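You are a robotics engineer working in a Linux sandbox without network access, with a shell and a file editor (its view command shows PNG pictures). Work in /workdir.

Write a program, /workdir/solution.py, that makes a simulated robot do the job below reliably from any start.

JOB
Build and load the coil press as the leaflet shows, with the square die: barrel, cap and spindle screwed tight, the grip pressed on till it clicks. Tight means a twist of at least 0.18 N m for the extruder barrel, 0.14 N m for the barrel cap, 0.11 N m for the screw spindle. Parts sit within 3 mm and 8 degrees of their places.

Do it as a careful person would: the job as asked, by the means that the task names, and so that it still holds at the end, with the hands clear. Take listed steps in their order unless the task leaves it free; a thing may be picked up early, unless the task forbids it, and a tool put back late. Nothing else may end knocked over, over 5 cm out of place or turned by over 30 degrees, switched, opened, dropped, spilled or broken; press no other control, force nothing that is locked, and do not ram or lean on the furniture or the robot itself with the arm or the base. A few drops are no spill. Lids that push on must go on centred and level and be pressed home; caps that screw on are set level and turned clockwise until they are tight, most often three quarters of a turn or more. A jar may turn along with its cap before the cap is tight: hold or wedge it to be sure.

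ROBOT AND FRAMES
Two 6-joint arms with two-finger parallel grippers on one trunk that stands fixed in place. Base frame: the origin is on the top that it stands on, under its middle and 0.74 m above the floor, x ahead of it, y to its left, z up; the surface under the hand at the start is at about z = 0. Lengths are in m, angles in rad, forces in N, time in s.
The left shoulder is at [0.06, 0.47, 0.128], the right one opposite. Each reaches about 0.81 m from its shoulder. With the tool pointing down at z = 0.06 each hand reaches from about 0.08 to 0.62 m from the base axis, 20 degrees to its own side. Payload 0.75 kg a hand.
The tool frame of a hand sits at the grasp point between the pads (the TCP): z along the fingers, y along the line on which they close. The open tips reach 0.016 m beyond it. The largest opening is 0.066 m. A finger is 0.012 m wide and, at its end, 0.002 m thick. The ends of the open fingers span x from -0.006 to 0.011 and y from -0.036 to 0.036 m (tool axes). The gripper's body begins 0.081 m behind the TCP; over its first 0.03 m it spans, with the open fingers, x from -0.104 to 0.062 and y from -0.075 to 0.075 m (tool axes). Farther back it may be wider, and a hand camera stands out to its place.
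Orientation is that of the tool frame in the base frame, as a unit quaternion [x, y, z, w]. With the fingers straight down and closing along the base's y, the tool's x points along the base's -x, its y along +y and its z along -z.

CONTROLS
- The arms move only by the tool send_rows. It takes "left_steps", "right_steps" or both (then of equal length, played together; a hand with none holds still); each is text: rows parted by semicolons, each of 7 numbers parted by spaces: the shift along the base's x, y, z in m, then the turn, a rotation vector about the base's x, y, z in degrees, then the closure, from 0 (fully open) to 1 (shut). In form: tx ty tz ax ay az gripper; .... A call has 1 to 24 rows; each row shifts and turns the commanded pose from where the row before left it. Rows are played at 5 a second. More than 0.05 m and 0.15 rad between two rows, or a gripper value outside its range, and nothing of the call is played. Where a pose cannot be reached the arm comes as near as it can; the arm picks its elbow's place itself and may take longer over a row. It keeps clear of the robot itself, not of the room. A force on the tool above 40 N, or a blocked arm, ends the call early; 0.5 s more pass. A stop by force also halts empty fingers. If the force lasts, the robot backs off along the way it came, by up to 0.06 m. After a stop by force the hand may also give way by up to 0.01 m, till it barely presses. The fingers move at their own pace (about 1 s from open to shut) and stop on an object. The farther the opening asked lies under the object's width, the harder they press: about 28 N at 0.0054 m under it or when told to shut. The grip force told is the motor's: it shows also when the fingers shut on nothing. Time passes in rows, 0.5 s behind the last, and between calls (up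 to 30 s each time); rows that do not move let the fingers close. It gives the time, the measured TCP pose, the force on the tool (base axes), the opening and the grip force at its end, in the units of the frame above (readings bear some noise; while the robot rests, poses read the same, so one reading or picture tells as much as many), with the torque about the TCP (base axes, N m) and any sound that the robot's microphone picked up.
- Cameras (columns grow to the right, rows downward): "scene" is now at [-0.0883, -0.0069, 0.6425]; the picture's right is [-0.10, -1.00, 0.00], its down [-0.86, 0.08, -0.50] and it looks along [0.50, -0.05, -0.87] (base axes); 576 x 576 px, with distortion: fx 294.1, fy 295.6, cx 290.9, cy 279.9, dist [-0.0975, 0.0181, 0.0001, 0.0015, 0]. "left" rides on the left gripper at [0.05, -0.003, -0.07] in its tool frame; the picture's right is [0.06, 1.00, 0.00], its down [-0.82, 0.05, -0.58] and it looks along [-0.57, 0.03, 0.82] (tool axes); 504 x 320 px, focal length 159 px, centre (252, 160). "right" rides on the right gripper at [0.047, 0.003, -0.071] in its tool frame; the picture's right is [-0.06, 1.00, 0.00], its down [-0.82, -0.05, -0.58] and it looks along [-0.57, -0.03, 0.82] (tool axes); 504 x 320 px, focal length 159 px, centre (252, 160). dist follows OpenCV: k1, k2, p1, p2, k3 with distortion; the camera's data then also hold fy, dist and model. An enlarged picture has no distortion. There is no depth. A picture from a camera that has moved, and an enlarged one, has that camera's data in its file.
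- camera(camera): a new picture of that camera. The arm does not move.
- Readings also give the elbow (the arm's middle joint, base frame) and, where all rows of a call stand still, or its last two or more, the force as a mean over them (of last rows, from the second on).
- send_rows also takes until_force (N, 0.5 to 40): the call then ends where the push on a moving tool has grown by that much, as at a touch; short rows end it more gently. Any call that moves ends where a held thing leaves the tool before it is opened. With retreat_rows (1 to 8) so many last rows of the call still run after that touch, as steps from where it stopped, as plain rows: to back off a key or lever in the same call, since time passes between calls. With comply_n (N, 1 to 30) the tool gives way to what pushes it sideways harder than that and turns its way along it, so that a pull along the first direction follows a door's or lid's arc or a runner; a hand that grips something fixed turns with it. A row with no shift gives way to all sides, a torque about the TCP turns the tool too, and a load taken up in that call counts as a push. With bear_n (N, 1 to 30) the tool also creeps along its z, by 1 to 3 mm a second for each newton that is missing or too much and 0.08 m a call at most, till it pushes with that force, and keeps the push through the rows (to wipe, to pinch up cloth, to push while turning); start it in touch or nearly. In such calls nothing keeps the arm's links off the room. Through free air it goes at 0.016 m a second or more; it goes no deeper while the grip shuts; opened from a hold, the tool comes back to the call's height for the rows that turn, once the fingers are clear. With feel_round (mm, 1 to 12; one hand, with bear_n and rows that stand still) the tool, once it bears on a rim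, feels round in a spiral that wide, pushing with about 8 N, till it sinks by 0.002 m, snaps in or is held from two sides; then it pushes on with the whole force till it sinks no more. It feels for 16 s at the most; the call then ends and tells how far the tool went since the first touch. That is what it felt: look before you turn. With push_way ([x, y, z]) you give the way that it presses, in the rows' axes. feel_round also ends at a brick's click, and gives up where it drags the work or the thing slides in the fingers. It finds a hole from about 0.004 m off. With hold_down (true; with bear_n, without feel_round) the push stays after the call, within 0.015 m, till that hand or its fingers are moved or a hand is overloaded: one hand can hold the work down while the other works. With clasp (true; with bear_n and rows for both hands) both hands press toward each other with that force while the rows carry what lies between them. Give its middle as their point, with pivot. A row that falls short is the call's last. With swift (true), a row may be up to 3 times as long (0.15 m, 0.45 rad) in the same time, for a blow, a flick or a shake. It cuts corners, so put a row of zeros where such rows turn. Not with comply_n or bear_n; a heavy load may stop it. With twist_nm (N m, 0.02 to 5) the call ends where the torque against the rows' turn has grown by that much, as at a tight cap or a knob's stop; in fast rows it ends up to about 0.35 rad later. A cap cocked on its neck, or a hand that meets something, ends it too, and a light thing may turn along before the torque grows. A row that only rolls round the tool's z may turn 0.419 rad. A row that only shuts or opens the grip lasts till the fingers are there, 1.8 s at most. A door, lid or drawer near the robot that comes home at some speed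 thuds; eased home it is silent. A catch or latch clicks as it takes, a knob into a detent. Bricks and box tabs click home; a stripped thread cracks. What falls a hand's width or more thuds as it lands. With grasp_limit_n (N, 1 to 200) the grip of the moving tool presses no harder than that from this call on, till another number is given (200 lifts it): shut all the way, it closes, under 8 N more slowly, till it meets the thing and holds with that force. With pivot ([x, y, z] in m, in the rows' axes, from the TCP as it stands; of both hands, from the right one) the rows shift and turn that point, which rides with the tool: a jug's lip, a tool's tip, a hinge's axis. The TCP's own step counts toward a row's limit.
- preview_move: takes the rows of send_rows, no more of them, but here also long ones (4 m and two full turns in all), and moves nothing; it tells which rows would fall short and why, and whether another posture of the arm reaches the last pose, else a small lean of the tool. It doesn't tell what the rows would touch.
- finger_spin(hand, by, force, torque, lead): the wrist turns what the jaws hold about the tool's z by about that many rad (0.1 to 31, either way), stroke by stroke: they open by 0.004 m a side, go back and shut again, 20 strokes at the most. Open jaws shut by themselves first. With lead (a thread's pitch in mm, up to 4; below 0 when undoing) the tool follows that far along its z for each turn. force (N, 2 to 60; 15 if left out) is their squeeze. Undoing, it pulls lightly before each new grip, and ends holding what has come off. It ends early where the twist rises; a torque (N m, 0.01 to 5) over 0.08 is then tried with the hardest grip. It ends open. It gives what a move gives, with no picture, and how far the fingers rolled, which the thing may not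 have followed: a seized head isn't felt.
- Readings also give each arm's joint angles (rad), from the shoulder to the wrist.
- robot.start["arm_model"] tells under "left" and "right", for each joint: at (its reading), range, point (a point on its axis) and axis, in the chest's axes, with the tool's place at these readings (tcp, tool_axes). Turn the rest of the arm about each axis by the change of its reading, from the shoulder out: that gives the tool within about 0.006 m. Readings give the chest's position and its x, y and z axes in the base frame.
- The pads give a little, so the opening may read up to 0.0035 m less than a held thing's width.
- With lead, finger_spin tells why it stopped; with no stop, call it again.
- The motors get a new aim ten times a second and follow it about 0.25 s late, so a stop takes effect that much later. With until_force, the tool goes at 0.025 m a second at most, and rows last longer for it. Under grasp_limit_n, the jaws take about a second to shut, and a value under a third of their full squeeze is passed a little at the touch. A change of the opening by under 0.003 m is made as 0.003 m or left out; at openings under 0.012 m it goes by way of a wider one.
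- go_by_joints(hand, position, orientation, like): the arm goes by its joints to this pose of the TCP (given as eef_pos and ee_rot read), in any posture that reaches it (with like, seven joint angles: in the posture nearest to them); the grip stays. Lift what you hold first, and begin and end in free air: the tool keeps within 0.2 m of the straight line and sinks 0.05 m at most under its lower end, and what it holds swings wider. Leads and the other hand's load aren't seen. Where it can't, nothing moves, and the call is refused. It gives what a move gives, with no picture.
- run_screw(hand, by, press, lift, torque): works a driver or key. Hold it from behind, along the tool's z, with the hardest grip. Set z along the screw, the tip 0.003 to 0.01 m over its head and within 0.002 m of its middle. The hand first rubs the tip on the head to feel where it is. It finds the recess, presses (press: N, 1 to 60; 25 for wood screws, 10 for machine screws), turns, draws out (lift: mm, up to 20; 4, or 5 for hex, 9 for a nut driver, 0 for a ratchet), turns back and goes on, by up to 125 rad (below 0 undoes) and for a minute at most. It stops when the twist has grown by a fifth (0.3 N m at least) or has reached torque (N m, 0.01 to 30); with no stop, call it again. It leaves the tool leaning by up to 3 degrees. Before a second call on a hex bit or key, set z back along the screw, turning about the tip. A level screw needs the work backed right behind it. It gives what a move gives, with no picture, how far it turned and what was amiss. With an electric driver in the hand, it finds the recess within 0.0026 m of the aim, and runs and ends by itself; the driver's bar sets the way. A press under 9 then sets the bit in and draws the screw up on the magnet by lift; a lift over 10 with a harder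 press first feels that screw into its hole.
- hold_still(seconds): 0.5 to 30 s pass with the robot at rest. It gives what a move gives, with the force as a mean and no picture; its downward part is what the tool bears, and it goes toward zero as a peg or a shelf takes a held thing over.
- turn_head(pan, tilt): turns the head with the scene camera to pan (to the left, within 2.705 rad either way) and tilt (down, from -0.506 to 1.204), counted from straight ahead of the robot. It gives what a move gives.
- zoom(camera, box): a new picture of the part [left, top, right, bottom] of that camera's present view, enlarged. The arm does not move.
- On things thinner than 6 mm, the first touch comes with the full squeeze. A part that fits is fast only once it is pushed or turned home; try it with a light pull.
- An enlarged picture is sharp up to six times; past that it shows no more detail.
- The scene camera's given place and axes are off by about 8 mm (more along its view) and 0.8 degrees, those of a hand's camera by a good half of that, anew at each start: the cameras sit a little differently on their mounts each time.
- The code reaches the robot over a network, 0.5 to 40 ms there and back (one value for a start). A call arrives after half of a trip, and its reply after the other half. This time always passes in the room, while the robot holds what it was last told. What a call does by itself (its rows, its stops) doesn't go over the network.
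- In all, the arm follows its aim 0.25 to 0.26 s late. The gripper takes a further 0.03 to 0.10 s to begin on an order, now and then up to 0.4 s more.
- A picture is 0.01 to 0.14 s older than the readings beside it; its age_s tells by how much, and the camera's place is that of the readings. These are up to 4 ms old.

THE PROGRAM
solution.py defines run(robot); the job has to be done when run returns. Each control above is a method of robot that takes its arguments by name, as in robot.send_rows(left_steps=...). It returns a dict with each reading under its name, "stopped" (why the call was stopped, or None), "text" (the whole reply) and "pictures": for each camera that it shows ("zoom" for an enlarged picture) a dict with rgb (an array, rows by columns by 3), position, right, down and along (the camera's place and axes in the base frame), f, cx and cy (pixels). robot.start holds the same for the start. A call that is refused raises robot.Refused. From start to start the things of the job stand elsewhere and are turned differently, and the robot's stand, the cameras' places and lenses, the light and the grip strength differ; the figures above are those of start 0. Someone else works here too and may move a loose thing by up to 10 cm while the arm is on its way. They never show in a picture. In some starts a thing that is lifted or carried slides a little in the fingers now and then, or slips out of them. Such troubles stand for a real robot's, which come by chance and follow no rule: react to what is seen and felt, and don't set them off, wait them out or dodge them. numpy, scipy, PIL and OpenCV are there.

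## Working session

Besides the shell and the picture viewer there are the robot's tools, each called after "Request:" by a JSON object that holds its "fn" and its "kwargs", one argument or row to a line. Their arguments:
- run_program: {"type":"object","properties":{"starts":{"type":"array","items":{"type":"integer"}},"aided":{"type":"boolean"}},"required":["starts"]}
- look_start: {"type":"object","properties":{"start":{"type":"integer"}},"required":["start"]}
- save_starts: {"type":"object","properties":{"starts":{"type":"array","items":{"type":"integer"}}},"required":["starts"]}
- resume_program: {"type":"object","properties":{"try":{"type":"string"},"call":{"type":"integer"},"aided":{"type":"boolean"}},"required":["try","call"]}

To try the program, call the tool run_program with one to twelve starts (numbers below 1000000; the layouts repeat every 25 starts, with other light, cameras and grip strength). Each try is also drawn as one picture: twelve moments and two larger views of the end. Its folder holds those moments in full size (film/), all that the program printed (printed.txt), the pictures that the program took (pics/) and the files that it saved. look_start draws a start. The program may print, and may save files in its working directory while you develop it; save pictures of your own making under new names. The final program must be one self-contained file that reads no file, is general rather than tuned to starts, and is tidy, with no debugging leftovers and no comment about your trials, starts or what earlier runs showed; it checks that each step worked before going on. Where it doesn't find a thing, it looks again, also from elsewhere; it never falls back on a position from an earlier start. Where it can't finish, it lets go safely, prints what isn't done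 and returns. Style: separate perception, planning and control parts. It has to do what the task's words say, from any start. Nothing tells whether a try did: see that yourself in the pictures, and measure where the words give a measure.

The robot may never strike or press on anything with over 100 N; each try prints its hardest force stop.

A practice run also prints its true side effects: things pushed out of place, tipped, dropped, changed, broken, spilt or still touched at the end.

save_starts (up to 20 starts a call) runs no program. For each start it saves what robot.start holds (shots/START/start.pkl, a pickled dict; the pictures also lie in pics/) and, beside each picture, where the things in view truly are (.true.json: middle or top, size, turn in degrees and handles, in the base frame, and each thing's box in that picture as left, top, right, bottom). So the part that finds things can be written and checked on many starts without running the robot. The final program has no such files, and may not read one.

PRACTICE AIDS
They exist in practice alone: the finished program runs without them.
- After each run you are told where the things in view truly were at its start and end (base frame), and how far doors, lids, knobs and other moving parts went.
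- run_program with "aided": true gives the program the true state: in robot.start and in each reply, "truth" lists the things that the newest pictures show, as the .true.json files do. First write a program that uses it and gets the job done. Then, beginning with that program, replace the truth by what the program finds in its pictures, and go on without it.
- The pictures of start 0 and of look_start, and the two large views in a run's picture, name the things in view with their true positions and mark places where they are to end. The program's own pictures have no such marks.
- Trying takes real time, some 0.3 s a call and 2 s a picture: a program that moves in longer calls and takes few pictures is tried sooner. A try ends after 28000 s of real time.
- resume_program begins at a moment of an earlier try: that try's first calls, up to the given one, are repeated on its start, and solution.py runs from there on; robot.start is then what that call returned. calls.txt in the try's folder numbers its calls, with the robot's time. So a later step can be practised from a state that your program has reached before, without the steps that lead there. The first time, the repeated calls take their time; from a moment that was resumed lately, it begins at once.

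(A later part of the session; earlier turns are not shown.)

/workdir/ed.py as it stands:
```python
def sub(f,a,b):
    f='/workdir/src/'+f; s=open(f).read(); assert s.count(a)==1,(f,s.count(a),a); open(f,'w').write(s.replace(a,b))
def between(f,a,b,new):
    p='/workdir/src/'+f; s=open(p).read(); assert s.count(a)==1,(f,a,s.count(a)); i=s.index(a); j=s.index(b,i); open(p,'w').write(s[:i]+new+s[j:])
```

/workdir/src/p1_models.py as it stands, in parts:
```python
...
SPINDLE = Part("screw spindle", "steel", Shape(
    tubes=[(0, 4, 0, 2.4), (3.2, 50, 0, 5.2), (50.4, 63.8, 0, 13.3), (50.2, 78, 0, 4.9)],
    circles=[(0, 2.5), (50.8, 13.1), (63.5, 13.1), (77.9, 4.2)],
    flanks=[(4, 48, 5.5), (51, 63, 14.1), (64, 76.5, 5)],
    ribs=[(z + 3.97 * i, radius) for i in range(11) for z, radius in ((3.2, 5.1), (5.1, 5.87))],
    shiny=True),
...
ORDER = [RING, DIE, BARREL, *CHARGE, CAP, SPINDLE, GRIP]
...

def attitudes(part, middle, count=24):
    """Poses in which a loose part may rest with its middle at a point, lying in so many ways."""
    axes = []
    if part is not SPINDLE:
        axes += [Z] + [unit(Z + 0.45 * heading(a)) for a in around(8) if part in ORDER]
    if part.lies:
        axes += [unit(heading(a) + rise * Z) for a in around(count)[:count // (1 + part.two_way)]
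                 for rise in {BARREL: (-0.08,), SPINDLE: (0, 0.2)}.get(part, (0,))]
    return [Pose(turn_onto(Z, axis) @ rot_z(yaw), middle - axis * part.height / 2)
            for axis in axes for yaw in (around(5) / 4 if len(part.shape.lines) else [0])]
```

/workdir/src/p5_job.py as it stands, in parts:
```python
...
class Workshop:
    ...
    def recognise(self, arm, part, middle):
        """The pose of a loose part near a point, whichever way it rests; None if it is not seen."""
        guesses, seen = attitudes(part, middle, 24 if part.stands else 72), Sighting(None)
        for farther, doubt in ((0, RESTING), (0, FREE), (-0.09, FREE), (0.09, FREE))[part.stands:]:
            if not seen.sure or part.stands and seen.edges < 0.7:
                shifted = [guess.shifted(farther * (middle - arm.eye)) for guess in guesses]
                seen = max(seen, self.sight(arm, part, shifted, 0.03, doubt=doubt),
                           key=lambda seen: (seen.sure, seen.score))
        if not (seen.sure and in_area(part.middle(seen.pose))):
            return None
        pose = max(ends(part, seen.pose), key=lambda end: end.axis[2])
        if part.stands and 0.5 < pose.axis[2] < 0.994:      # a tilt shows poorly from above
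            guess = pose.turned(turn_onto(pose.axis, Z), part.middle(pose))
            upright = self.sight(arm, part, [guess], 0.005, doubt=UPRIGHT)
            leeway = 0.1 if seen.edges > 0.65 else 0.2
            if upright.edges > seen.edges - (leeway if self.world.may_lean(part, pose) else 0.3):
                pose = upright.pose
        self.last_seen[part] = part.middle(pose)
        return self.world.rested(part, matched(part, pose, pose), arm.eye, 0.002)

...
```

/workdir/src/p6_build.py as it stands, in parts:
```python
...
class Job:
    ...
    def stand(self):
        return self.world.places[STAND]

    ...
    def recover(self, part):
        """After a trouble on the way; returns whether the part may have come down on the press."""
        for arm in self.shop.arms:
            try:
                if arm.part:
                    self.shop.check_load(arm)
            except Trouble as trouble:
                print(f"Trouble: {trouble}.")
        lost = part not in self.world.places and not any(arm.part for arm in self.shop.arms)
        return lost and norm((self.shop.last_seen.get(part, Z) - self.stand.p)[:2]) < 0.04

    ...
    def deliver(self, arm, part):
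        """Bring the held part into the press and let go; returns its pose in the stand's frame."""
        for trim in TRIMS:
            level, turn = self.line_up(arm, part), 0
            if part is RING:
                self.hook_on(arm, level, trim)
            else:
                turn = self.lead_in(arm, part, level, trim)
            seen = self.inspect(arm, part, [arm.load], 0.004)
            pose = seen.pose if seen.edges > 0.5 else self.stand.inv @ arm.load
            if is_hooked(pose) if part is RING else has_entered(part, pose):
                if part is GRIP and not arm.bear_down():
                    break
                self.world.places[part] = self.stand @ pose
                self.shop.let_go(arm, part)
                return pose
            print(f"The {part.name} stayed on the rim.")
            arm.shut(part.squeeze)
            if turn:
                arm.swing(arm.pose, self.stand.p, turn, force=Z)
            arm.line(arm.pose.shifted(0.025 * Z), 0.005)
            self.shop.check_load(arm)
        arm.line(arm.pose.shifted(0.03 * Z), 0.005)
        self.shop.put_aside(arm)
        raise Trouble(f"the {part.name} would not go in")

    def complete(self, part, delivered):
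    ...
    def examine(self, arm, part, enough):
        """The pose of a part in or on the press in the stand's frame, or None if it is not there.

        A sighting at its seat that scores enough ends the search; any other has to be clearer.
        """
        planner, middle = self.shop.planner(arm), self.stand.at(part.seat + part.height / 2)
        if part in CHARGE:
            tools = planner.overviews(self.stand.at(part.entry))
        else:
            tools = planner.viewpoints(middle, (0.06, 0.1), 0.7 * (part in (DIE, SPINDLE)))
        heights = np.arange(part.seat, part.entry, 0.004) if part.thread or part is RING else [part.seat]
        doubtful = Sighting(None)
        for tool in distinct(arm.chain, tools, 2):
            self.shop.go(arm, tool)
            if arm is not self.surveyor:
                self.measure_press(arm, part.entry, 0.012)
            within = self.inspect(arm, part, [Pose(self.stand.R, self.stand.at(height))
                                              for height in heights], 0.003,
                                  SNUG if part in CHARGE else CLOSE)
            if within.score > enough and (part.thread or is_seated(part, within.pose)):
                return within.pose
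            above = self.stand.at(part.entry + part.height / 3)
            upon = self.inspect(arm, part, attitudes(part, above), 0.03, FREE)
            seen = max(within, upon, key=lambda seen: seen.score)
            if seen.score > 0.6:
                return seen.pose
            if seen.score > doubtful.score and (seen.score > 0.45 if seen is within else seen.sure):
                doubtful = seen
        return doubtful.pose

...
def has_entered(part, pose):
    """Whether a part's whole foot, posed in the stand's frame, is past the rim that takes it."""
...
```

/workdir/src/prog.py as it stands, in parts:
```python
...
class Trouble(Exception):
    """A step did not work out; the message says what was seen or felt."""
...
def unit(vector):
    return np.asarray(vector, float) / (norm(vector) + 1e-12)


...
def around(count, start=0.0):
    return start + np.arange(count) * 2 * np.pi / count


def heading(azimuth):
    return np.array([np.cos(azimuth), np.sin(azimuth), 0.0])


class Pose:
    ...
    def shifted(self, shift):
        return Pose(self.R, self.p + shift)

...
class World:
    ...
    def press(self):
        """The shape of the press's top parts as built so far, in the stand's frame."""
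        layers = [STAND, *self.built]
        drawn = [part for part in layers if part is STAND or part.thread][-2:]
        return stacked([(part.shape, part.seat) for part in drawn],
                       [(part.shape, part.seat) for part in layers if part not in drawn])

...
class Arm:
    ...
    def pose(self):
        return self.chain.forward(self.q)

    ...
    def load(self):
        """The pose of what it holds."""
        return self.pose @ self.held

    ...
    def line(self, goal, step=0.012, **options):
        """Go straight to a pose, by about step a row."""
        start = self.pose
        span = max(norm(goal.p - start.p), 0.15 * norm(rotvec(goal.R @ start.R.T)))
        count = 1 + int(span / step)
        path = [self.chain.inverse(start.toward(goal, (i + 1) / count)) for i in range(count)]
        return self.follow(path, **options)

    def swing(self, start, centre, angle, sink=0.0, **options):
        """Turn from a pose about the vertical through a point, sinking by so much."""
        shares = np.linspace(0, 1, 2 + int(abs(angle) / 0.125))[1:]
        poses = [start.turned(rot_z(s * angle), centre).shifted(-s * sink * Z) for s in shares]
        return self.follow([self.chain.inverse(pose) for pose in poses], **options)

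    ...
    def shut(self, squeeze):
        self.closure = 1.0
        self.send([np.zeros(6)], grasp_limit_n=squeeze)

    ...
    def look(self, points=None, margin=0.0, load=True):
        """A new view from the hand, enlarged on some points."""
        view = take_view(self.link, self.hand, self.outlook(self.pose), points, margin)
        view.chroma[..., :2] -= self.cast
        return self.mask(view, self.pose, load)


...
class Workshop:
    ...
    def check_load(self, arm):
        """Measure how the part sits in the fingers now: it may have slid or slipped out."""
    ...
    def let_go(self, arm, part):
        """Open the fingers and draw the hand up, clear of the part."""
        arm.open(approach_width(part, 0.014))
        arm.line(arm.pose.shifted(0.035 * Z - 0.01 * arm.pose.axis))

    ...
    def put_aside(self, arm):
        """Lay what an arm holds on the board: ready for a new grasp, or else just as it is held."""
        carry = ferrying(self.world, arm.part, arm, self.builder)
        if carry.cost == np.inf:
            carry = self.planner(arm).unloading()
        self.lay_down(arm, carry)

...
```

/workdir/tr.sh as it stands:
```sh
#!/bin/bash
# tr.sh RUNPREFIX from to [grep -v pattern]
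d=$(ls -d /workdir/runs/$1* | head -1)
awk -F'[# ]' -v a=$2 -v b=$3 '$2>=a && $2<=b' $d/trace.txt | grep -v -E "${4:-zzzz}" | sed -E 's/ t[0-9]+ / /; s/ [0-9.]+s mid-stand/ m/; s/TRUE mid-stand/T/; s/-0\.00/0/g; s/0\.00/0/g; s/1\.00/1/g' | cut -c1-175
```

```bash
cd /workdir; cat > /tmp/e.py <<'E'
from ed import *
sub('p6_build.py','''        """After a trouble on the way; returns whether the part may have come down on the press."""
        for arm in self.shop.arms:
            try:
                if arm.part:
                    self.shop.check_load(arm)
''','''        """After a trouble on the way; returns whether the part may have come down on the press."""
        self.surveyor = None
        for arm in self.shop.arms:
            try:
                if arm.part:
                    self.shop.check_load(arm)
                    if part.thread and has_entered(part, self.stand.inv @ arm.load):
                        self.shop.let_go(arm, part)
''')
sub('p6_build.py','''            arm.shut(part.squeeze)
            if turn:
                arm.swing(arm.pose, self.stand.p, turn, force=Z)
            arm.line(arm.pose.shifted(0.025 * Z), 0.005)
            self.shop.check_load(arm)
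        arm.line(arm.pose.shifted(0.03 * Z), 0.005)
        self.shop.put_aside(arm)
        raise Trouble(f"the {part.name} would not go in")
''','''            self.withdraw(arm, part, turn)
        arm.line(arm.pose.shifted(0.03 * Z), 0.005)
        self.shop.put_aside(arm)
        raise Trouble(f"the {part.name} would not go in")

    def withdraw(self, arm, part, turn):
        """Turn a part back and lift it off the press, but leave it there if its thread holds it."""
        arm.shut(part.squeeze)
        if turn:
            arm.swing(arm.pose, self.stand.p, turn, force=Z)
        tool, height = arm.pose, arm.load.p[2]
        arm.line(tool.shifted(0.016 * Z), 0.005)
        self.shop.check_load(arm)
        if part.thread and arm.load.p[2] < height + 0.007:
            arm.line(tool, 0.005, force=0 * Z)
            self.shop.let_go(arm, part)
            raise Trouble(f"the {part.name} does not come off again")
        arm.line(tool.shifted(0.025 * Z), 0.005)
''')
E
PYTHONPATH=. python /tmp/e.py; ./tr.sh 063_start407 60 235 | grep -v "place \|delivery\|foot" | cut -c1-150
```

```text
#61  c12 r stand [532.6 -78.7 13.4](0 0 1) e0.77 c0.77 s0.60 d [0.2 -0.1 0.5] 0.8s
#64  c13 r stand [531.6 -79.1 12.9](0 0 1) e0.80 c0.79 s0.59 d [-0.8 -0.5 -0.1] 0.7s
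#64 by stand True
#64 calibrated right [-0.08  0.06 -0.25 -0.62  0.36 -0.98] [2.1 1.7 -1.2]
#64 checkpoint setup call 64
#64 checkpoint 0 call 64
#64 ===== sealing ring wall 462
#67  c14 r sealing ring [492.9 -346.6 19.8](0.01 0 1) e0.87 c0.99 s0.85 d [-5.7 2.3 -0.5] m [-42.0 -269.9 10.3] T [-40.0 -270.0 11.0] y90 t0
#68  c15 r ruder barrel [410.3 -271.6 41.2](0.02 -1 -0.09) e0.57 c0.99 s0.31 d [-5.0 2.3 -0.7] m [-123.5 -242.2 25.1] T [-121.0 -242.0 25.0] y-41 t95
#68 PICK r sealing ring cost 0.6 lean 32 tool [ 0.34  0.41 -0.85] -> [534.9 -76.7 80.0](0 0 1)
#71  c16 r sealing ring [492.8 -346.6 19.3](0 0 1) e0.93 c1 s0.93 d [-0.1 -0.0 -0.6] m [-42.1 -269.9 9.7] T [-40.0 -270.0 11.0] y90 t0
#74 shut 20 op 3.7 F 16
#76  c17 r sealing ring [493.2 -349.0 60.8](0 -0.01 1) e0.89 c1 s0.70 d [-1.9 -1.1 0.6] m [-41.7 -272.3 51.2] T [-39.0 -272.0 52.0] y96 t0
#76 held [9.3 24.5 17.1](-0.53 -0.01 -0.85) op 037
#76 picked held [9.3 24.5 17.1](-0.53 -0.01 -0.85) op 037
#78  c18 r stand [535.4 -76.8 12.3](0 0 1) e0.77 c1 s0.64 d [0.5 -0.2 0.3] 0.5s
#79 STOP stopped in row 5 (right hand): the held thing left the tool; the commanded pose is now the measured one
#79 >> Trouble: stopped in row 5 (right hand): the held thing left the tool; the commanded pose is now the measured one.
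#80 >> Trouble: the sealing ring slipped out of the fingers.
#84  c19 r sealing ring [537.0 -80.6 67.5](0.22 -0.06 0.97) e0.33 c1 s0.36 d [2.2 -3.7 5.1] m [2.2 -3.7 57.6] T [-24.0 5.0 58.0] y77 t53
#84   on press [-3.6 -1.6 55.2](-0.07 -0.22 0.97) yaw -0
#85  c20 r sealing ring [513.1 -73.8 70.2](0.31 -0.35 0.88) e0.39 c1 s0.40 d [-21.5 2.4 -9.5] m [-21.5 2.4 60.1] T [-24.0 5.0 58.0] y77 t53
#85   on press [3.5 22.3 57.9](-0.36 -0.31 0.88) yaw -87
#89  c21 r sealing ring [531.4 -71.3 68.5](0.03 0.13 0.99) e0.37 c1 s0.36 d [-3.9 6.1 6.2] m [-3.9 6.1 58.6] T [-24.0 5.0 58.0] y77 t53
#89   on press [5.8 3.9 56.2](0.13 -0.03 0.99) yaw 0
#90  c22 r sealing ring [518.8 -84.0 89.7](-0.36 -0.09 0.93) e0.39 c1 s0.38 d [-17.5 -7.2 10.0] m [-17.5 -7.2 79.6] T [-24.0 5.0 58.0] y77 t53
#90   on press [-6.8 16.7 77.4](-0.08 0.37 0.93) yaw -94
#90 >> The sealing ring is not in its seat.
#90 SEARCH sealing ring
#98 survey 49.3s
#143 >> Trouble: the sealing ring is nowhere to be seen.
#149  c23 r sealing ring [536.3 -75.6 69.3](0.04 0.02 1) e0.39 c1 s0.37 d [1.0 1.5 7.0] m [1.0 1.5 59.5] T [-24.0 5.0 58.0] y77 t53
#149   on press [1.4 -0.9 57.0](0.02 -0.04 1) yaw 0
#150  c24 r sealing ring [511.4 -72.1 68.4](0.29 -0.46 0.84) e0.46 c1 s0.42 d [-23.3 3.8 -11.4] m [-23.3 3.8 58.2] T [-24.0 5.0 58.0] y77 t53
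#150   on press [5.2 24.0 56.1](-0.46 -0.29 0.84) yaw -88
#154  c25 r sealing ring [536.3 -75.0 69.8](-0.01 0.01 1) e0.42 c1 s0.40 d [0.9 2.1 7.5] m [0.9 2.1 60.0] T [-24.0 5.0 58.0] y77 t53
#154   on press [2.0 -1.0 57.5](0.01 0.01 1) yaw -0
#155  c26 r sealing ring [535.6 -75.9 72.6](-0.22 -0.31 0.92) e0.49 c1 s0.51 d [-0.4 0.4 -7.1] m [-0.4 0.4 62.5] T [-24.0 5.0 58.0] y77 t53
#155   on press [1.2 -0.2 60.3](-0.31 0.23 0.92) yaw -92
#155 >> The sealing ring is not in its seat.
#160  c27 r sealing ring [512.2 -72.2 69.0](0.41 -0.46 0.79) e0.49 c0.80 s0.39 d [-21.8 3.3 -3.9] m [-22.2 3.7 58.6] T [-24.0 5.0 58.0] y77 t53
#161  c28 r sealing ring [515.4 -72.3 66.4](0.41 -0.28 0.87) e0.38 c0.72 s0.28 d [-13.6 6.5 -19.2] m [-19.0 4.1 56.3] T [-24.0 5.0 58.0] y77 t53
#162  c29 r sealing ring [512.0 -72.3 68.2](0.41 -0.47 0.79) e0.47 c0.83 s0.37 d [-27.1 0.5 8.3] m [-22.3 3.6 57.8] T [-24.0 5.0 58.0] y77 t53
#166  c30 r sealing ring [522.3 -77.9 74.9](-0.09 -0.49 0.87) e0.37 c0.48 s0.21 d [-12.9 -2.5 2.2] m [-13.3 -2.1 64.7] T [-24.0 5.0 58.0] y77 t53
#167  c31 r sealing ring [521.4 -81.5 80.2](-0.06 -0.38 0.92) e0.40 c0.44 s0.23 d [-10.0 -0.5 -5.2] m [-14.1 -5.4 70.2] T [-24.0 5.0 58.0] y77 t53
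#168  c32 r sealing ring [523.5 -69.8 59.2](0.06 -0.11 0.99) e0.33 c0.39 s0.18 d [-15.1 1.2 -0.3] m [-11.7 7.0 49.4] T [-24.0 5.0 58.0] y77 t53
#168 >> Trouble: the sealing ring is not where it was seen.
#173  c33 r sealing ring [530.3 -72.6 67.7](0.02 0.04 1) e0.35 c1 s0.35 d [-5.1 4.5 5.4] m [-5.1 4.5 57.8] T [-24.0 5.0 58.0] y77 t53
#173   on press [4.5 5.1 55.4](0.04 -0.02 1) yaw 0
#174  c34 r sealing ring [534.5 -76.3 72.6](-0.19 -0.32 0.93) e0.45 c1 s0.44 d [-1.4 -0.1 -7.0] m [-1.4 -0.1 62.6] T [-24.0 5.0 58.0] y77 t53
#174   on press [0.7 0.9 60.3](-0.32 0.20 0.93) yaw -91
#176  c35 r sealing ring [537.3 -76.2 69.4](0.06 0.05 1) e0.38 c1 s0.35 d [2.0 0.9 7.1] m [2.0 0.9 59.5] T [-24.0 5.0 58.0] y77 t53
#176   on press [0.8 -1.9 57.1](0.05 -0.06 1) yaw 0
#177  c36 r sealing ring [512.5 -72.7 68.8](0.05 -0.51 0.86) e0.48 c1 s0.47 d [-22.7 3.1 -11.1] m [-22.7 3.1 58.6] T [-24.0 5.0 58.0] y77 t53
#177   on press [4.6 22.8 56.5](-0.51 -0.04 0.86) yaw -89
#177 >> The sealing ring is not in its seat.
#180  c37 r sealing ring [518.5 -75.1 72.6](-0.49 -0.01 0.87) e0.35 c0.47 s0.22 d [4.7 -1.2 3.9] m [-18.1 1.9 62.5] T [-24.0 5.0 58.0] y77 t53
#181  c38 r sealing ring [518.4 -85.1 92.8](-0.31 0.03 0.95) e0.38 c0.37 s0.21 d [7.0 -5.5 11.2] m [-17.7 -7.9 82.8] T [-24.0 5.0 58.0] y77 t53
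#182  c39 r sealing ring [518.4 -66.3 57.3](-0.59 0.03 0.81) e0.37 c0.55 s0.25 d [2.3 2.1 1.4] m [-18.4 10.8 47.0] T [-24.0 5.0 58.0] y77 t53
#184  c40 r sealing ring [512.6 -73.1 69.1](-0.07 -0.51 0.86) e0.52 c0.98 s0.50 d [-0.2 -0.4 0.3] m [-23.0 2.7 58.9] T [-24.0 5.0 58.0] y77 t53
#185  c41 r sealing ring [516.3 -71.4 65.0](-0.08 -0.36 0.93) e0.44 c0.98 s0.41 d [10.9 4.3 -15.8] m [-19.3 4.7 55.0] T [-24.0 5.0 58.0] y77 t53
#186  c42 r sealing ring [512.1 -72.8 69.3](-0.13 -0.48 0.87) e0.52 c0.98 s0.51 d [-8.2 -2.7 12.7] m [-23.6 3.1 59.1] T [-24.0 5.0 58.0] y77 t53
#187  c43 r sealing ring [518.8 -71.3 65.4](0 0 1) e0.28 c0.64 s0.19 d [7.0 2.7 -3.6] m [-16.6 5.8 55.6] T [-24.0 5.0 58.0] y77 t53
#187 PICK r sealing ring cost 1.3 lean 32 tool [ 0.49  0.06 -0.87] -> [535.4 -77.0 80.3](0 0 1)
#190  c44 r sealing ring [523.4 -73.4 60.2](-0.16 -0.48 0.87) e0.24 c1 s0.24 d [11.2 -0.6 -9.1] m [-12.3 2.5 50.0] T [-24.0 5.0 58.0] y77 t53
#191  c45 r sealing ring [512.2 -72.2 68.5](-0.78 0.18 0.60) e0.90 c0.99 s0.86 d [-1.5 2.1 -1.4] m [-25.1 5.2 57.7] T [-24.0 5.0 58.0] y77 t53
#192  c46 r sealing ring [510.1 -71.8 68.9](0 0 1) e0.30 c0.75 s0.23 d [-0.2 -0.0 1.4] m [-25.3 5.2 59.1] T [-24.0 5.0 58.0] y77 t53
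#192 lies otherwise
#192 PICK r sealing ring cost 1.0 lean 32 tool [ 0.41  0.09 -0.91] -> [535.4 -77.0 80.3](0 0 1)
#197  c47 r sealing ring [513.1 -72.1 68.9](-0.78 0.17 0.60) e0.89 c1 s0.81 d [0.9 0.1 0.3] m [-24.2 5.3 58.0] T [-24.0 5.0 58.0] y77 t53
#200 shut 20 op 3.5 F 17
#202  c48 r sealing ring [512.8 -72.1 110.8](-0.78 0.16 0.60) e0.88 c1 s0.69 d [0.6 -0.7 1.8] m [-24.5 5.4 99.9] T [-24.0 5.0 100.0] y75 t53
#202 held [10.3 -25.2 17.2](-0.53 0.01 -0.85) op 035
#202 picked held [10.3 -25.2 17.2](-0.53 0.01 -0.85) op 035
#205  c49 r stand [534.9 -77.5 12.1](0 0 1) e0.76 c1 s0.64 d [-0.5 -0.4 -0.2] 0.6s
#207  c50 r sealing ring [533.3 -76.8 94.9](0.02 -0.03 1) e0.86 c1 s0.69 d [-0.1 0.1 -3.5] m [-1.5 0.5 85.2] T [-2.0 0.0 85.0] y-35 t2
#207 held [12.1 -25.0 20.2](-0.52 -0.03 -0.85) op 035
#207 HOOK r lean 31 ahead [-0.54  0.84  0.  ] [0.0 0.0]
#216 led in None [-1.5 1.2 65.6] tilt 0.13 F [20. 14. -0.] op 3.5
#217  c51 r sealing ring [533.9 -76.2 79.1](0.02 -0.08 1) e0.81 c1 s0.65 d [0.4 0.0 1.4] m [-0.9 1.0 69.4] T [-1.0 1.0 69.0] y-34 t5
#217   on press [1.2 0.9 67.0](-0.08 -0.02 1) yaw -31
#223  c52 r sealing ring [533.1 -75.8 62.4](0 0 1) e0.81 c1 s0.66 d [-1.8 1.6 0.3] m [-1.8 1.6 52.7] T [-1.0 1.0 53.0] y-34 t0
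#223   on press [1.7 1.7 50.3](0 0 1) yaw -0
#223 >> The sealing ring is in place.
#223 checkpoint 1 call 223
#223 ===== square die wall 1019
#227  c53 r square die [583.4 -297.4 17.6](0 0 1) e0.92 c1 s0.91 d [-3.5 -0.3 -1.8] m [48.5 -219.9 10.0] T [50.0 -220.0 11.0] y90 t0
#227 PICK r square die cost 0.6 lean 32 tool [ 0.41  0.34 -0.85] -> [534.9 -77.4 80.1](0 0 1)
#230  c54 r square die [583.3 -297.4 17.6](0 0 1) e0.93 c1 s0.93 d [-0.1 -0.0 -0.0] m [48.4 -220.0 10.0] T [50.0 -220.0 11.0] y90 t0
```

```bash
cd /workdir; cat src/p2_vision.py
```

```text
# ======================================================================================
# Perception
# ======================================================================================

# Mean and spread of log(R/G), log(G/B) and log brightness over the picture's median.
COLOURS = {
    "brass": ((0.39, 1.10, 0.0), (0.14, 0.33, 3.0)),
    "red": ((1.05, 0.30, 0.0), (0.22, 0.17, 3.0)),
    "clay": ((0.78, 0.55, 0.0), (0.12, 0.14, 3.0)),
    "blue": ((-0.30, -0.45, 0.0), (0.25, 0.28, 3.0)),
    "green": ((-0.08, 0.28, -0.5), (0.09, 0.13, 0.8)),
    "white": ((0.12, 0.23, 0.45), (0.06, 0.08, 0.45)),
    "steel": ((0.18, 0.27, 0.0), (0.2, 0.22, 3.0)),
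    "black": ((0.17, 0.2, -1.4), (0.2, 0.25, 0.45)),
    "glint": ((0.08, 0.14, -0.3), (0.05, 0.08, 0.55)),      # of the lamp, on a black face
    "wood": ((0.52, 0.68, 0.0), (0.09, 0.14, 3.0)),
}
TABLE_HUE = np.float32([0.21, 0.32])
BOARD_HUE = np.float32([0.18, 0.31])

# How far a fit may stray from its guess: along the frame's axes, and about them.
FREE = np.array([0.02, 0.02, 0.02, 0.2, 0.2, 0.2])
CLOSE = np.array([0.004, 0.004, 0.004, 0.2, 0.2, 0.2])
SNUG = np.array([0.002, 0.002, 0.004, 0.02, 0.02, 0.2])
RESTING = np.array([0.02, 0.02, 0.004, 0.2, 0.2, 0.2])
STANDING = np.array([0.02, 0.02, 0.02, 0.03, 0.03, 0.2])
UPRIGHT = np.array([0.02, 0.02, 0.02, 0.005, 0.005, 0.2])
LEVEL = np.array([0.02, 0.02, 0.02, 0.0015, 0.0015, 0.2])
FLAT = np.array([0.05, 0.05, 0.002, 0.005, 0.005, 0.2])


class View:
    """An undistorted picture and the pose of its camera in the working frame."""

    def __init__(self, picture, pose=None):
        self.rgb = picture["rgb"]
        self.f = picture["f"]
        self.centre = np.array([picture["cx"], picture["cy"]]) - 0.5
        self.pose = pose or camera_pose(picture)
        self.size = np.array(self.rgb.shape[1::-1])
        self.free = np.ones(self.rgb.shape[:2], np.uint8)
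        self._maps = {}

    def project(self, points):
        local = (np.asarray(points) - self.pose.p) @ self.pose.R
        return self.f * local[..., :2] / np.maximum(local[..., 2:], 1e-3) + self.centre

    @property
    def matrix(self):
        return np.array([[self.f, 0, self.centre[0]], [0, self.f, self.centre[1]], [0, 0, 1]])

    def ray(self, pixel):
        return self.pose.R @ np.append((np.asarray(pixel) - self.centre) / self.f, 1)

    def on_level(self, pixel, height):
        ray = self.ray(pixel)
        return self.pose.p + ray * (height - self.pose.p[2]) / ray[2]

    def pixel_size(self, point):
        return float((point - self.pose.p) @ self.pose.axis) / self.f

    def hide(self, points, margin=4):
        """Ignore from now on what lies behind the convex body that the points span."""
        hull = cv2.convexHull(np.clip(self.project(points), -9000, 9000).astype(np.int32))
        cv2.fillConvexPoly(self.free, hull, 0)
        cv2.polylines(self.free, [hull], True, 0, 2 * margin)
        self._maps = {}

    def hide_body(self, shape, pose, margin=4):
        for z0, z1, _, outer in shape.tubes:
            self.hide(pose([outer * heading(a) + z * Z for a in around(16) for z in (z0, z1)]), margin)
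        for box in shape.boxes:
            self.hide(pose(list(product(*box.T))), margin)

    def hide_mask(self, mask, margin=4):
        self.free[cv2.dilate(mask, np.ones((2 * margin + 1,) * 2)) > 0] = 0
        self._maps = {}

    def shows(self, pixels):
        within = ((pixels > 3) & (pixels < self.size - 4)).all(-1)
        x, y = np.clip(np.round(pixels).astype(int), 0, self.size - 1).T
        return within & (self.free[y, x] > 0)

    @cached_property
    def tone(self):
        return cv2.GaussianBlur(np.log(self.rgb.astype(np.float32) + 25), (0, 0), 1.0)

    @cached_property
    def chroma(self):
        level = np.log(cv2.GaussianBlur(self.rgb.astype(np.float32), (0, 0), 1.2) + 4)
        red, green, blue = cv2.split(level)
        light = np.maximum(green - np.percentile(green[::4, ::4], 60), -1.4)
        return np.dstack([red - green, green - blue, light]).astype(np.float32)

    def likeness(self, colour):
        """How well each pixel fits one of the COLOURS, from 0 to 1."""
        if colour not in self._maps:
            mean, spread = np.float32(COLOURS[colour])
            off = (((self.chroma - mean) / spread) ** 2).sum(2)
            self._maps[colour] = 1 / (1 + (off / 3) ** 2)
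        return self._maps[colour]

    def oriented_edges(self, shrink, crisp=False):
        """Edge evidence for eight directions of the normal, in a picture shrunk so often.

        With crisp, soft shading like that of polished metal does not count.
        """
        if (shrink, crisp) not in self._maps:
            small = shrunk(self.tone, shrink)
            if crisp:
                small = small - cv2.GaussianBlur(small, (0, 0), 2.5)
            gx, gy = cv2.Sobel(small, -1, 1, 0) / 8, cv2.Sobel(small, -1, 0, 1) / 8
            xx, yy, xy = (gx * gx).sum(2), (gy * gy).sum(2), (gx * gy).sum(2)
            hidden = shrunk(self.free.astype(np.float32), shrink) < 0.99
            maps = []
            for twice in around(8):
                along = (xx - yy) * np.cos(twice) + 2 * xy * np.sin(twice)
                evidence = np.float32(np.maximum(along, 0) ** 2 / (xx + yy + 0.03 ** 2) ** 2)
                evidence = cv2.blur(cv2.dilate(evidence, np.ones((2, 2))), (2, 2), anchor=(0, 0))
                maps.append(np.where(hidden, np.float32(0.3), evidence))
            self._maps[shrink, crisp] = maps
        return self._maps[shrink, crisp]

    def nearest_edges(self, pixels, normals, spread):
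        """For each pixel, the offset along its normal to the best edge, and its strength."""
        steps = np.arange(-int(2.5 * spread) - 3, int(2.5 * spread) + 4)
        across = normals[:, ::-1] * [1, -1]
        grid = (pixels[:, None, None] + normals[:, None, None] * steps[:, None, None]
                + across[:, None, None] * np.array([-2, 0, 2])[:, None])
        grid = grid.reshape(len(pixels), -1, 2).astype(np.float32)
        tones = cv2.remap(self.tone, grid, None, cv2.INTER_LINEAR, None, cv2.BORDER_REPLICATE)
        tones = tones.reshape(len(pixels), -1, 3, 3).mean(2)
        slope = np.linalg.norm(tones[:, 2:] - tones[:, :-2], axis=2) / 2
        before, here, after = slope[:, :-2], slope[:, 1:-1], slope[:, 2:]
        strength = ((here >= before) & (here > after)) * here ** 2 / (here ** 2 + 0.025 ** 2)
        best = (strength * np.exp(-0.5 * (steps[2:-2] / spread) ** 2)).argmax(1)
        pick = np.arange(len(pixels)), best
        bend = np.minimum(before[pick] - 2 * here[pick] + after[pick], -1e-9)
        offsets = steps[2:-2][best] + np.clip(0.5 * (before[pick] - after[pick]) / bend, -1, 1)
        return offsets, strength[pick] * self.shows(pixels + normals * offsets[:, None])


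def colour_cast(view, board):
    """By how much the hue of the board's wood is off in a view."""
    grid = product(np.arange(-0.3, 0.301, 0.01), np.arange(-0.1, 0.101, 0.01), [BOARD.height])
    pixels = view.project(board(list(grid)))
    x, y = np.round(pixels[view.shows(pixels)]).astype(int).T
    return np.median(view.chroma[y, x, :2], axis=0) - BOARD_HUE if len(x) > 50 else 0


def camera_pose(picture):
    axes = np.column_stack([picture["right"], picture["down"], picture["along"]])
    return Pose(Rotation.from_matrix(axes).as_matrix(), picture["position"])


def overhead(views, low, high, grain):
    """Views from one place, joined to a view straight down on the table from low to high."""
    eye = views[0].pose.p
    columns, rows = np.round((np.subtract(high, low) / grain)[::-1]).astype(int)
    cy, cx = (np.array(high) - eye[:2]) / grain
    whole = View({"rgb": np.zeros((rows, columns, 3), np.uint8), "f": eye[2] / grain,
                  "cx": cx, "cy": cy}, Pose(np.column_stack([-Y, -X, -Z]), eye))
    whole.free[:] = 0
    for view in sorted(views, key=lambda view: view.f):
        rgb = cv2.GaussianBlur(view.rgb, (0, 0), max(0.4 * view.f / whole.f, 0.3))
        warp = whole.matrix @ whole.pose.R.T @ view.pose.R @ np.linalg.inv(view.matrix)
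        inside = cv2.warpPerspective(np.pad(view.free[3:-3, 3:-3], 3), warp, (columns, rows)) > 0
        whole.rgb[inside] = cv2.warpPerspective(rgb, warp, (columns, rows))[inside]
        whole.free[inside] = 1
    whole.chroma[..., :2] += TABLE_HUE - np.median(whole.chroma[whole.free > 0][::9, :2], axis=0)
    return whole


def shrunk(image, times):
    rows, columns = image.shape[0] // times, image.shape[1] // times
    return cv2.resize(image[:rows * times, :columns * times], (columns, rows),
                      interpolation=cv2.INTER_AREA)


@dataclass
class Sighting:
    pose: Pose
    edges: float = 0.0      # share of the expected edges that the picture bears out
    colour: float = 0.0     # share of the body that has the expected colour
    all_round: float = 0.0  # like edges, but low if one side of the body is hidden or lacking

    @property
    def score(self):
        return self.all_round * (0.3 + 0.7 * self.colour)

    @property
    def sure(self):
        """Whether a sighting from close by can be trusted."""
        return self.score > 0.34 and self.edges + self.score > 0.92


def sectors(pixels, normals):
    """Masks that part edge pixels by their direction from the middle and by the way they run."""
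    ways = pixels - (pixels.min(0) + pixels.max(0)) / 2
    along = np.linalg.eigh(np.cov(ways.T))[1][:, 1]
    axes = np.column_stack([along, along[::-1] * [1, -1]])
    ways = ways @ axes / (np.abs(ways @ axes).max(0) + 1e-9)
    sector = np.round(np.arctan2(ways[:, 1], ways[:, 0]) / np.pi * 4) % 8
    sector += 8 * (np.abs(normals @ along) > 0.6)
    return [sector == value for value in np.unique(sector)]


def all_round(means, masks):
    """A mean of sectors' means that the weakest pull down."""
    weights = [min(mask.sum(), 10) for mask in masks]
    return np.exp(np.average(np.log(np.add(means, 0.15)), axis=0, weights=weights)) - 0.15


def edges_in_picture(view, shape, pose, spacing, ribs_below=0.0):
    """The shape's visible edge points, about spacing pixels apart: place, pixel and normal."""
    size = view.pixel_size(pose(shape.hull.mean(0)))
    points, tangents = shape.edges(pose.inv(view.pose.p), max(spacing * size, 0.0005),
                                   size < ribs_below)
    points = pose(points)
    pixels = view.project(points)
    along = view.project(points + 1e-4 * tangents @ pose.R.T) - pixels
    along /= np.linalg.norm(along, axis=1, keepdims=True) + 1e-12
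    return points, pixels, along[:, ::-1] * [1, -1]


def slide_to_match(view, shape, colour, pose, radius):
    """Shift a pose across the line of sight, by radius at most, to where it fits best."""
    middle = pose(shape.hull.mean(0))
    size = view.pixel_size(middle)
    shrink = int(np.clip(round(0.0008 / size), 1, 4))
    reach = int(min(radius / (size * shrink), 110)) + 1
    _, pixels, normals = edges_in_picture(view, shape, pose, 4 * shrink, 0.001)
    maps = view.oriented_edges(shrink, shape.shiny)
    bins = np.round(np.arctan2(normals[:, 1], normals[:, 0]) / np.pi * 8).astype(int) % 8

    def gather(layers, places, outside):
        total = np.full((2 * reach + 1,) * 2, outside * len(places), np.float32)
        for layer, (x, y) in zip(layers, np.round((places + 0.5) / shrink - 0.5).astype(int)):
            patch = layer[max(y - reach, 0):max(y + reach + 1, 0),
                          max(x - reach, 0):max(x + reach + 1, 0)]
            top, left = max(reach - y, 0), max(reach - x, 0)
            total[top:top + patch.shape[0], left:left + patch.shape[1]] += patch - outside
        return total / max(len(places), 1)

    masks = sectors(pixels, normals)
    score = all_round([gather([maps[b] for b in bins[mask]], pixels[mask], 0.15) for mask in masks],
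                      masks)
    if colour:
        tint = shrunk(np.where(view.free, view.likeness(colour), np.float32(0.4)), shrink)
        core = view.project(pose(shape.core))
        score *= 0.3 + 0.7 * gather([tint] * len(core), core, 0.2)
    row, column = np.unravel_index(score.argmax(), score.shape)
    pixel = view.project(middle) + shrink * np.array([column - reach, row - reach])
    shift = view.pose.p + view.ray(pixel) * size * view.f - middle
    return float(score.max()), pose.shifted(shift)


def fit_edges(view, shape, pose, spreads, prior, doubt):
    """Refine a pose until the shape's edges lie on the picture's, held loosely to a prior."""
    middle = shape.hull.mean(0)
    for spread in spreads:
        points, pixels, normals = edges_in_picture(view, shape, pose, 4, 0.00055 * (spread < 3))
        if view.shows(pixels).sum() < 8:
            break
        offsets, weights = view.nearest_edges(pixels, normals, spread)
        weights = weights * view.shows(pixels)
        local = (points - view.pose.p) @ view.pose.R
        depth = local[:, 2:]
        slope = np.hstack([normals, -(normals * local[:, :2]).sum(1, keepdims=True) / depth])
        slope = slope * view.f / depth @ view.pose.R.T
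        centre = pose(middle)
        jacobian = np.hstack([slope, np.cross(points - centre, slope)])
        pull = 2 * spread ** 2 / doubt ** 2
        wanted = np.r_[prior(middle) - centre, rotvec(prior.R @ pose.R.T)]
        step = np.zeros(6)
        for _ in range(4):
            trust = weights / (1 + ((offsets - jacobian @ step) / (0.5 * spread)) ** 2)
            step = np.linalg.solve(jacobian.T * trust @ jacobian + np.diag(pull),
                                   jacobian.T @ (trust * offsets) + pull * wanted)
        pose = pose.turned(rot(step[3:]), centre).shifted(step[:3])
    return pose


def judge(view, shape, colour, pose):
    _, pixels, normals = edges_in_picture(view, shape, pose, 3, 0.001)
    shown = view.shows(pixels)
    if shown.sum() < 8:
        return Sighting(pose)
    offsets, strength = view.nearest_edges(pixels[shown], normals[shown], 1.5)
    tint = 1.0
    if colour:
        core = view.project(pose(shape.core))
        x, y = np.round(core[view.shows(core)]).astype(int).T
        looks = [view.likeness(look)[y, x] for look in [colour] + ["glint"] * (colour == "black")]
        tint = float(np.max(looks, axis=0).mean()) if len(x) else 0.5
    support, masks = np.full(len(pixels), 0.25), sectors(pixels, normals)
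    support[shown] = strength * np.exp(-0.5 * offsets ** 2)
    return Sighting(pose, float(support[shown].mean()), tint,
                    float(all_round([support[mask].mean() for mask in masks], masks)))


def locate(view, shape, colour, guesses, radius, doubt=FREE, keep=4):
    """The best sighting of a shape within radius of any of the guessed poses."""
    middle = shape.hull.mean(0)
    if radius > 0:
        slid = sorted((slide_to_match(view, shape, colour, guess, radius) for guess in guesses),
                      key=lambda match: -match[0])
        guesses = [pose for _, pose in slid[:keep]]
    wide = float(np.clip(0.0016 / view.pixel_size(guesses[0](middle)), 2.5, 7))
    long = np.ptp(shape.hull[:, 2]) > 0.075 and doubt[3] > 0.1

    def refine(pose, prior, first):
        spreads = np.geomspace(first, 1.3, 3 + int(first))
        return judge(view, shape, colour, fit_edges(view, shape, pose, spreads, prior, doubt))

    def polish(best, prior):
        """A fit may stop short in distance, and that of a long shape in its direction: start again."""
        shares = [share for share in (-0.08, -0.045, -0.02, 0, 0.02, 0.045, 0.08)
                  if abs(share) * norm(best.pose(middle) - view.pose.p) < 2 * doubt[2]]
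        restarts = [product(shares, [0], [0])]
        if long:
            restarts = [product([0], [0], (-0.13, -0.08, -0.04, 0.04, 0.08, 0.13)),
                        product(shares, (-0.16, -0.08, 0, 0.08, 0.16), [0])]
        for changes in restarts:
            first, centre = best.pose, best.pose(middle)
            sight = centre - view.pose.p
            for share, tilt, roll in changes:
                turn = rot(tilt * unit(np.cross(first.axis, sight)) + roll * unit(sight))
                start = first.turned(turn, centre).shifted(share * sight)
                if radius > 0 or doubt is RESTING:
                    _, start = slide_to_match(view, shape, None, start, 0.005)
                best = max(best, refine(start, prior, max(wide / 2, 2)), key=lambda seen: seen.score)
        if len(shape.ribs) and long:    # a thread also fits some turns off
            starts = [best.pose.shifted(by * best.pose.axis) for by in np.arange(-0.012, 0.013, 0.002)]
            best = max(best, *(refine(start, start, 2.5) for start in starts),
                       key=lambda seen: seen.score + seen.edges)
        return best

    fits = [max(((refine(pose, pose, wide), pose) for pose in guesses), key=lambda fit: fit[0].score)]
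    if long and radius > 0.01:      # glints on steel may lead a good guess's first fit astray
        fits += [(Sighting(pose), pose) for pose in guesses[:2]]
    return max((polish(*fit) for fit in fits), key=lambda seen: seen.score)


def peaks(view, colour, size, count):
    """Pixels amid the patches, so many pixels wide, that have most of a colour and of edges."""
    size = int(np.clip(size, 5, 150))
    tint = shrunk(view.likeness(colour) * view.free, 2)
    busy = np.max(view.oriented_edges(2), axis=0) * shrunk(view.free, 2)
    worth = cv2.blur(tint, (size // 3 + 1,) * 2) * cv2.blur(busy, (size // 2 + 3,) * 2)
    found = []
    for _ in range(count):
        _, _, _, pixel = cv2.minMaxLoc(worth)
        found.append(2 * np.array(pixel))
        cv2.circle(worth, pixel, int(0.45 * size), 0, -1)
    return found


def scan(view, part, floor):
    """The likeliest sightings of a loose part anywhere in a view; floor gives the support's height."""
    rise = min(part.height, part.width) / 2 + 0.008 * (part.height < 0.01)
    size = max(part.width, 0.036) / view.pixel_size(view.on_level(view.size / 2, 0))
    dull = part.colour in ("steel", "white")
    matches = []
    for pixel in peaks(view, part.colour, size, 20 if dull else 5):
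        middle = view.on_level(pixel, floor(view.on_level(pixel, rise)) + rise)
        if view.ray(pixel)[2] < -0.3:
            matches += [slide_to_match(view, part.shape, part.colour, guess,
                                       max(0.5 * part.height, 0.025))
                        for guess in attitudes(part, middle)]
    groups = []
    for _, pose in sorted(matches, key=lambda match: -match[0]):
        near = [group for group in groups if norm(part.middle(pose) - part.middle(group[0])) < 0.025]
        if near:
            near[0].append(pose)
        elif len(groups) < 3 + dull:
            groups.append([pose])
    return [locate(view, part.shape, part.colour, group[:10 if dull else 4], 0, RESTING)
            for group in groups]


def find_parts(view, parts, floor, refuted=()):
    """Sightings of loose parts in a view, other than the (part, point) pairs known to be false.

    The parts that stand out most claim their places first and are then hidden.
    """
    found, steel = {}, [BARREL, SPINDLE, ROUND_DIE]
    tinted = [part for part in parts if part not in steel]
    for some, least in [(tinted, 0.5), *(([part], 0.4) for part in steel), (parts, 0.3)]:
        sightings = [(part, seen) for part in some if part in parts and part not in found
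                     for seen in scan(view, part, floor)]
        for part, seen in sorted(sightings, key=lambda pair: -pair[1].score):
            if (part not in found and seen.score > least
                    and view.shows(view.project(seen.pose(part.shape.core))).mean() > 0.5
                    and all(other is not part or norm(part.middle(seen.pose) - point) > 0.02
                            for other, point in refuted)):
                found[part] = seen
                view.hide_body(part.shape, seen.pose, 1)
    return found


def find_flat(view, shape, point, radius, step=0.06):
    """A sighting of a shape that stands flat within radius of a point, turned by up to a half turn."""
    guesses = [Pose(rot_z(yaw), point) for yaw in np.arange(0, np.pi, step)]
    return locate(view, shape, None, guesses, radius, FLAT, keep=8)


def find_board(coarse, fine, point):
    """The board in overhead views, whose scale is off by as much as the camera's height is."""
    rough = find_flat(coarse, BOARD.shape, point, 0.33).pose
    guesses = [rough.turned(rot_z(yaw), rough.p).shifted(share * (coarse.pose.p - rough.p))
               for share in np.arange(-0.075, 0.076, 0.0125) for yaw in (-0.03, 0, 0.03)]
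    slid = sorted((slide_to_match(coarse, BOARD.shape, None, guess, 0.06) for guess in guesses),
                  key=lambda match: -match[0])
    fits = [locate(coarse, BOARD.shape, None, [pose], 0, LEVEL).pose for _, pose in slid[:8]]
    return max((locate(fine, BOARD.shape, None, [pose], 0.005, UPRIGHT) for pose in fits),
               key=lambda seen: seen.score)


def patches(mask, least):
    """The connected patches of a mask that have more than so many pixels, the largest first."""
    mask = cv2.morphologyEx(mask.astype(np.uint8), cv2.MORPH_OPEN, np.ones((3, 3)))
    _, labels, stats, _ = cv2.connectedComponentsWithStats(mask)
    areas = stats[1:, cv2.CC_STAT_AREA]
    return [labels == 1 + i for i in np.argsort(-areas) if areas[i] > least]


def leaflet_faces(pose):
    """The corners of the leaflet's foot and of its sheet."""
    return np.split(pose(LEAFLET_EDGES.lines.reshape(-1, 3)), [8])


def fit_leaflet(table, patch, bare):
    """Misfit and pose of the leaflet that covers most of a patch and least of the bare table."""
    def placed(place):
        return Pose(rot_z(place[2]), [*place[:2], 0])

    def misfit(place):
        drawn = np.zeros(patch.shape, np.uint8)
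        for face in leaflet_faces(placed(place)):
            cv2.fillConvexPoly(drawn, cv2.convexHull(np.int32(8 * table.project(face))), 1, shift=3)
        return np.where(drawn, bare, patch).sum() / patch.sum()

    below = table.pose.p * [1, 1, 0]
    ways = np.array([table.on_level(pixel, 0) for pixel in np.argwhere(patch)[::10, ::-1]]) - below
    middle = below + unit(ways.mean(0)) * (np.linalg.norm(ways, axis=1).min() + 0.096)
    simplex = np.vstack([np.zeros(3), np.diag([0.03, 0.03, 0.15])])
    fits = [minimize(misfit, start, method="Nelder-Mead", options={"initial_simplex": start + simplex})
            for start in sorted(([*middle[:2], yaw] for yaw in around(24)), key=misfit)[:4]]
    return min(((fit.fun, placed(fit.x)) for fit in fits), key=lambda pair: pair[0])


def find_leaflet(table):
    """The leaflet's pose in a coarse overhead view: it is paler than wood, if hardly so in shade."""
    redness, yellowness = cv2.split(cv2.blur(table.chroma[..., :2] - TABLE_HUE, (3, 3)))
    plain, fits = (redness > -0.22) & (table.free > 0), []
    for by in (0.16, 0.1, 0.06, 0.03, 0.01):
        pale = redness + yellowness < -by
        fits += [fit_leaflet(table, patch, plain & ~pale) for patch in patches(plain & pale, 3000)[:2]]
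    if not fits:
        raise Trouble("the leaflet is not in sight")
    _, pose = min(fits, key=lambda pair: pair[0])
    edges = LEAFLET_EDGES if pose.inv(table.pose.p)[1] > 0 else SHEET_EDGES
    guesses = [pose @ Pose(rot_z(yaw)) for yaw in np.arange(-0.12, 0.13, 0.02)]
    return locate(table, edges, None, guesses, 0.02, FLAT).pose


def find_stand(table, press, floor):
    """The stand in an overhead view, by its green foot and the shape that rises from it."""
    outline = stacked([(press, 0), (block(75, 55, 13.5), 0)])
    feet = [table.on_level(pixel, 0.03) for pixel in peaks(table, "green", 110, 2)]
    rough = max((find_flat(table, outline, [*foot[:2], floor(foot)], 0.04, 0.13) for foot in feet),
                key=lambda seen: seen.score)
    top = locate(table, press, None, [rough.pose], 0.025, FLAT).pose
    return max(rough, find_flat(table, outline, top.p, 0, 0.13), key=lambda seen: seen.score)


def find_cloths(table):
    """A mask of the large patches of an overhead view that are greener or bluer than wood."""
    odd = ((table.chroma[..., 0] < TABLE_HUE[0] - 0.25) & (table.free > 0)).astype(np.uint8)
    cloths = np.zeros(odd.shape, np.uint8)
    for patch in patches(cv2.morphologyEx(odd, cv2.MORPH_CLOSE, np.ones((15, 15))), 4500):
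        closed = cv2.morphologyEx(patch.astype(np.uint8), cv2.MORPH_CLOSE, np.ones((45, 45)))
        outlines, _ = cv2.findContours(closed, cv2.RETR_EXTERNAL, cv2.CHAIN_APPROX_SIMPLE)
        cv2.drawContours(cloths, outlines, -1, 1, -1)
    return cloths


def find_floor(table):
    """A mask of the rug that an overhead view shows beyond the table's edge."""
    warmth = cv2.blur(table.chroma[..., :2] - TABLE_HUE, (9, 9))
    grain = cv2.resize(cv2.blur(np.max(table.oriented_edges(2), axis=0), (9, 9)), table.size)
    rug = ((warmth > 0.04) & (warmth < 0.35)).all(2) & (grain > 0.25) & (table.free > 0)
    beyond = [patch for patch in patches(rug, 15000) if patch[:40].any() or patch[-40:].any()]
    return np.any([np.zeros(rug.shape), *beyond], axis=0).astype(np.uint8)


def find_mount(view, opening):
    """The hand camera's true pose in the tool frame, from where it sees the fingers."""
    guesses = [Pose(p=depth * view.pose.axis) for depth in np.arange(-0.02, 0.021, 0.002)]
    fingers = locate(view, finger_outline(opening), None, guesses, 0.02,
                     np.repeat([0.006, 0.004], 3), keep=5)
    return fingers.pose.inv @ view.pose


def fit_offsets(chain, sightings, surveyed):
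    """Joint zero errors that make all sightings of an upright landmark agree, and its place.

    A sighting is the joint angles as read and the landmark's pose in the tool frame.
    """
    doubt = np.radians([2.5, 1.5, 1.5, 5, 4, 4])

    def misfit(unknown):
        offsets, place = unknown[:6], unknown[6:]
        seen = [chain.forward(q + offsets) @ pose for q, pose in sightings]
        return np.concatenate([offsets / doubt, (place - surveyed) / [0.008, 0.008, 0.003],
                               *(np.r_[(pose.p - place) / 0.0007, pose.axis[:2] / 0.008]
                                 for pose in seen)])

    fit = least_squares(misfit, np.r_[np.zeros(6), surveyed], x_scale=0.01)
    fit = least_squares(misfit, fit.x, x_scale=0.01, loss="soft_l1")
    return fit.x[:6], fit.x[6:], float(np.median(np.abs(fit.fun[9:])))
```

```bash
cd /workdir; cat src/off.py; cat > /tmp/e.py <<'E'
from ed import *
sub('p1_models.py','''def attitudes(part, middle, count=24):
    """Poses in which a loose part may rest with its middle at a point, lying in so many ways."""
    axes = []
    if part is not SPINDLE:
        axes += [Z] + [unit(Z + 0.45 * heading(a)) for a in around(8) if part in ORDER]
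    if part.lies:
''','''def attitudes(part, middle, close=False):
    """Poses in which a loose part may rest with its middle at a point; more for a close look."""
    axes, count = [], 72 if close and not part.stands else 24
    slopes = (0.45, 1.1, 2.5) if close and not part.lies else (0.45,) * (part in ORDER)
    if part is not SPINDLE:
        axes += [Z] + [unit(Z + slope * heading(a)) for a in around(8) for slope in slopes]
    if part.lies:
''')
sub('p5_job.py','attitudes(part, middle, 24 if part.stands else 72)','attitudes(part, middle, True)')
sub('p6_build.py','attitudes(part, above), 0.03','attitudes(part, above, True), 0.03')
E
PYTHONPATH=. python /tmp/e.py; python build.py; grep -n "attitudes(" src/p[0-9]*.py
```

```text
"""Offline replay of saved views."""
from dw import *
def rundir(p): return sorted(glob.glob('/workdir/runs/%s*'%p))[0]
def getview(run,i):
    d=pickle.load(open(rundir(run)+'/v/%03d.pkl'%i,'rb')); rgb=cv2.imdecode(d['jpg'],1)
    v=View(dict(rgb=rgb,f=d['f'],cx=d['centre'][0]+.5,cy=d['centre'][1]+.5),d['pose']); v.free=np.unpackbits(d['free'])[:v.free.size].reshape(v.free.shape)
    return v,d
def picview(f):
    j=json.load(open(f[:-4]+'.json')); j['rgb']=cv2.imread(f)[:,:,::-1].copy(); return j
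src/p1_models.py:269:def attitudes(part, middle, close=False):
src/p2_vision.py:372:                        for guess in attitudes(part, middle)]
src/p5_job.py:236:        guesses, seen = attitudes(part, middle, True), Sighting(None)
src/p6_build.py:231:            upon = self.inspect(arm, part, attitudes(part, above, True), 0.03, FREE)
```

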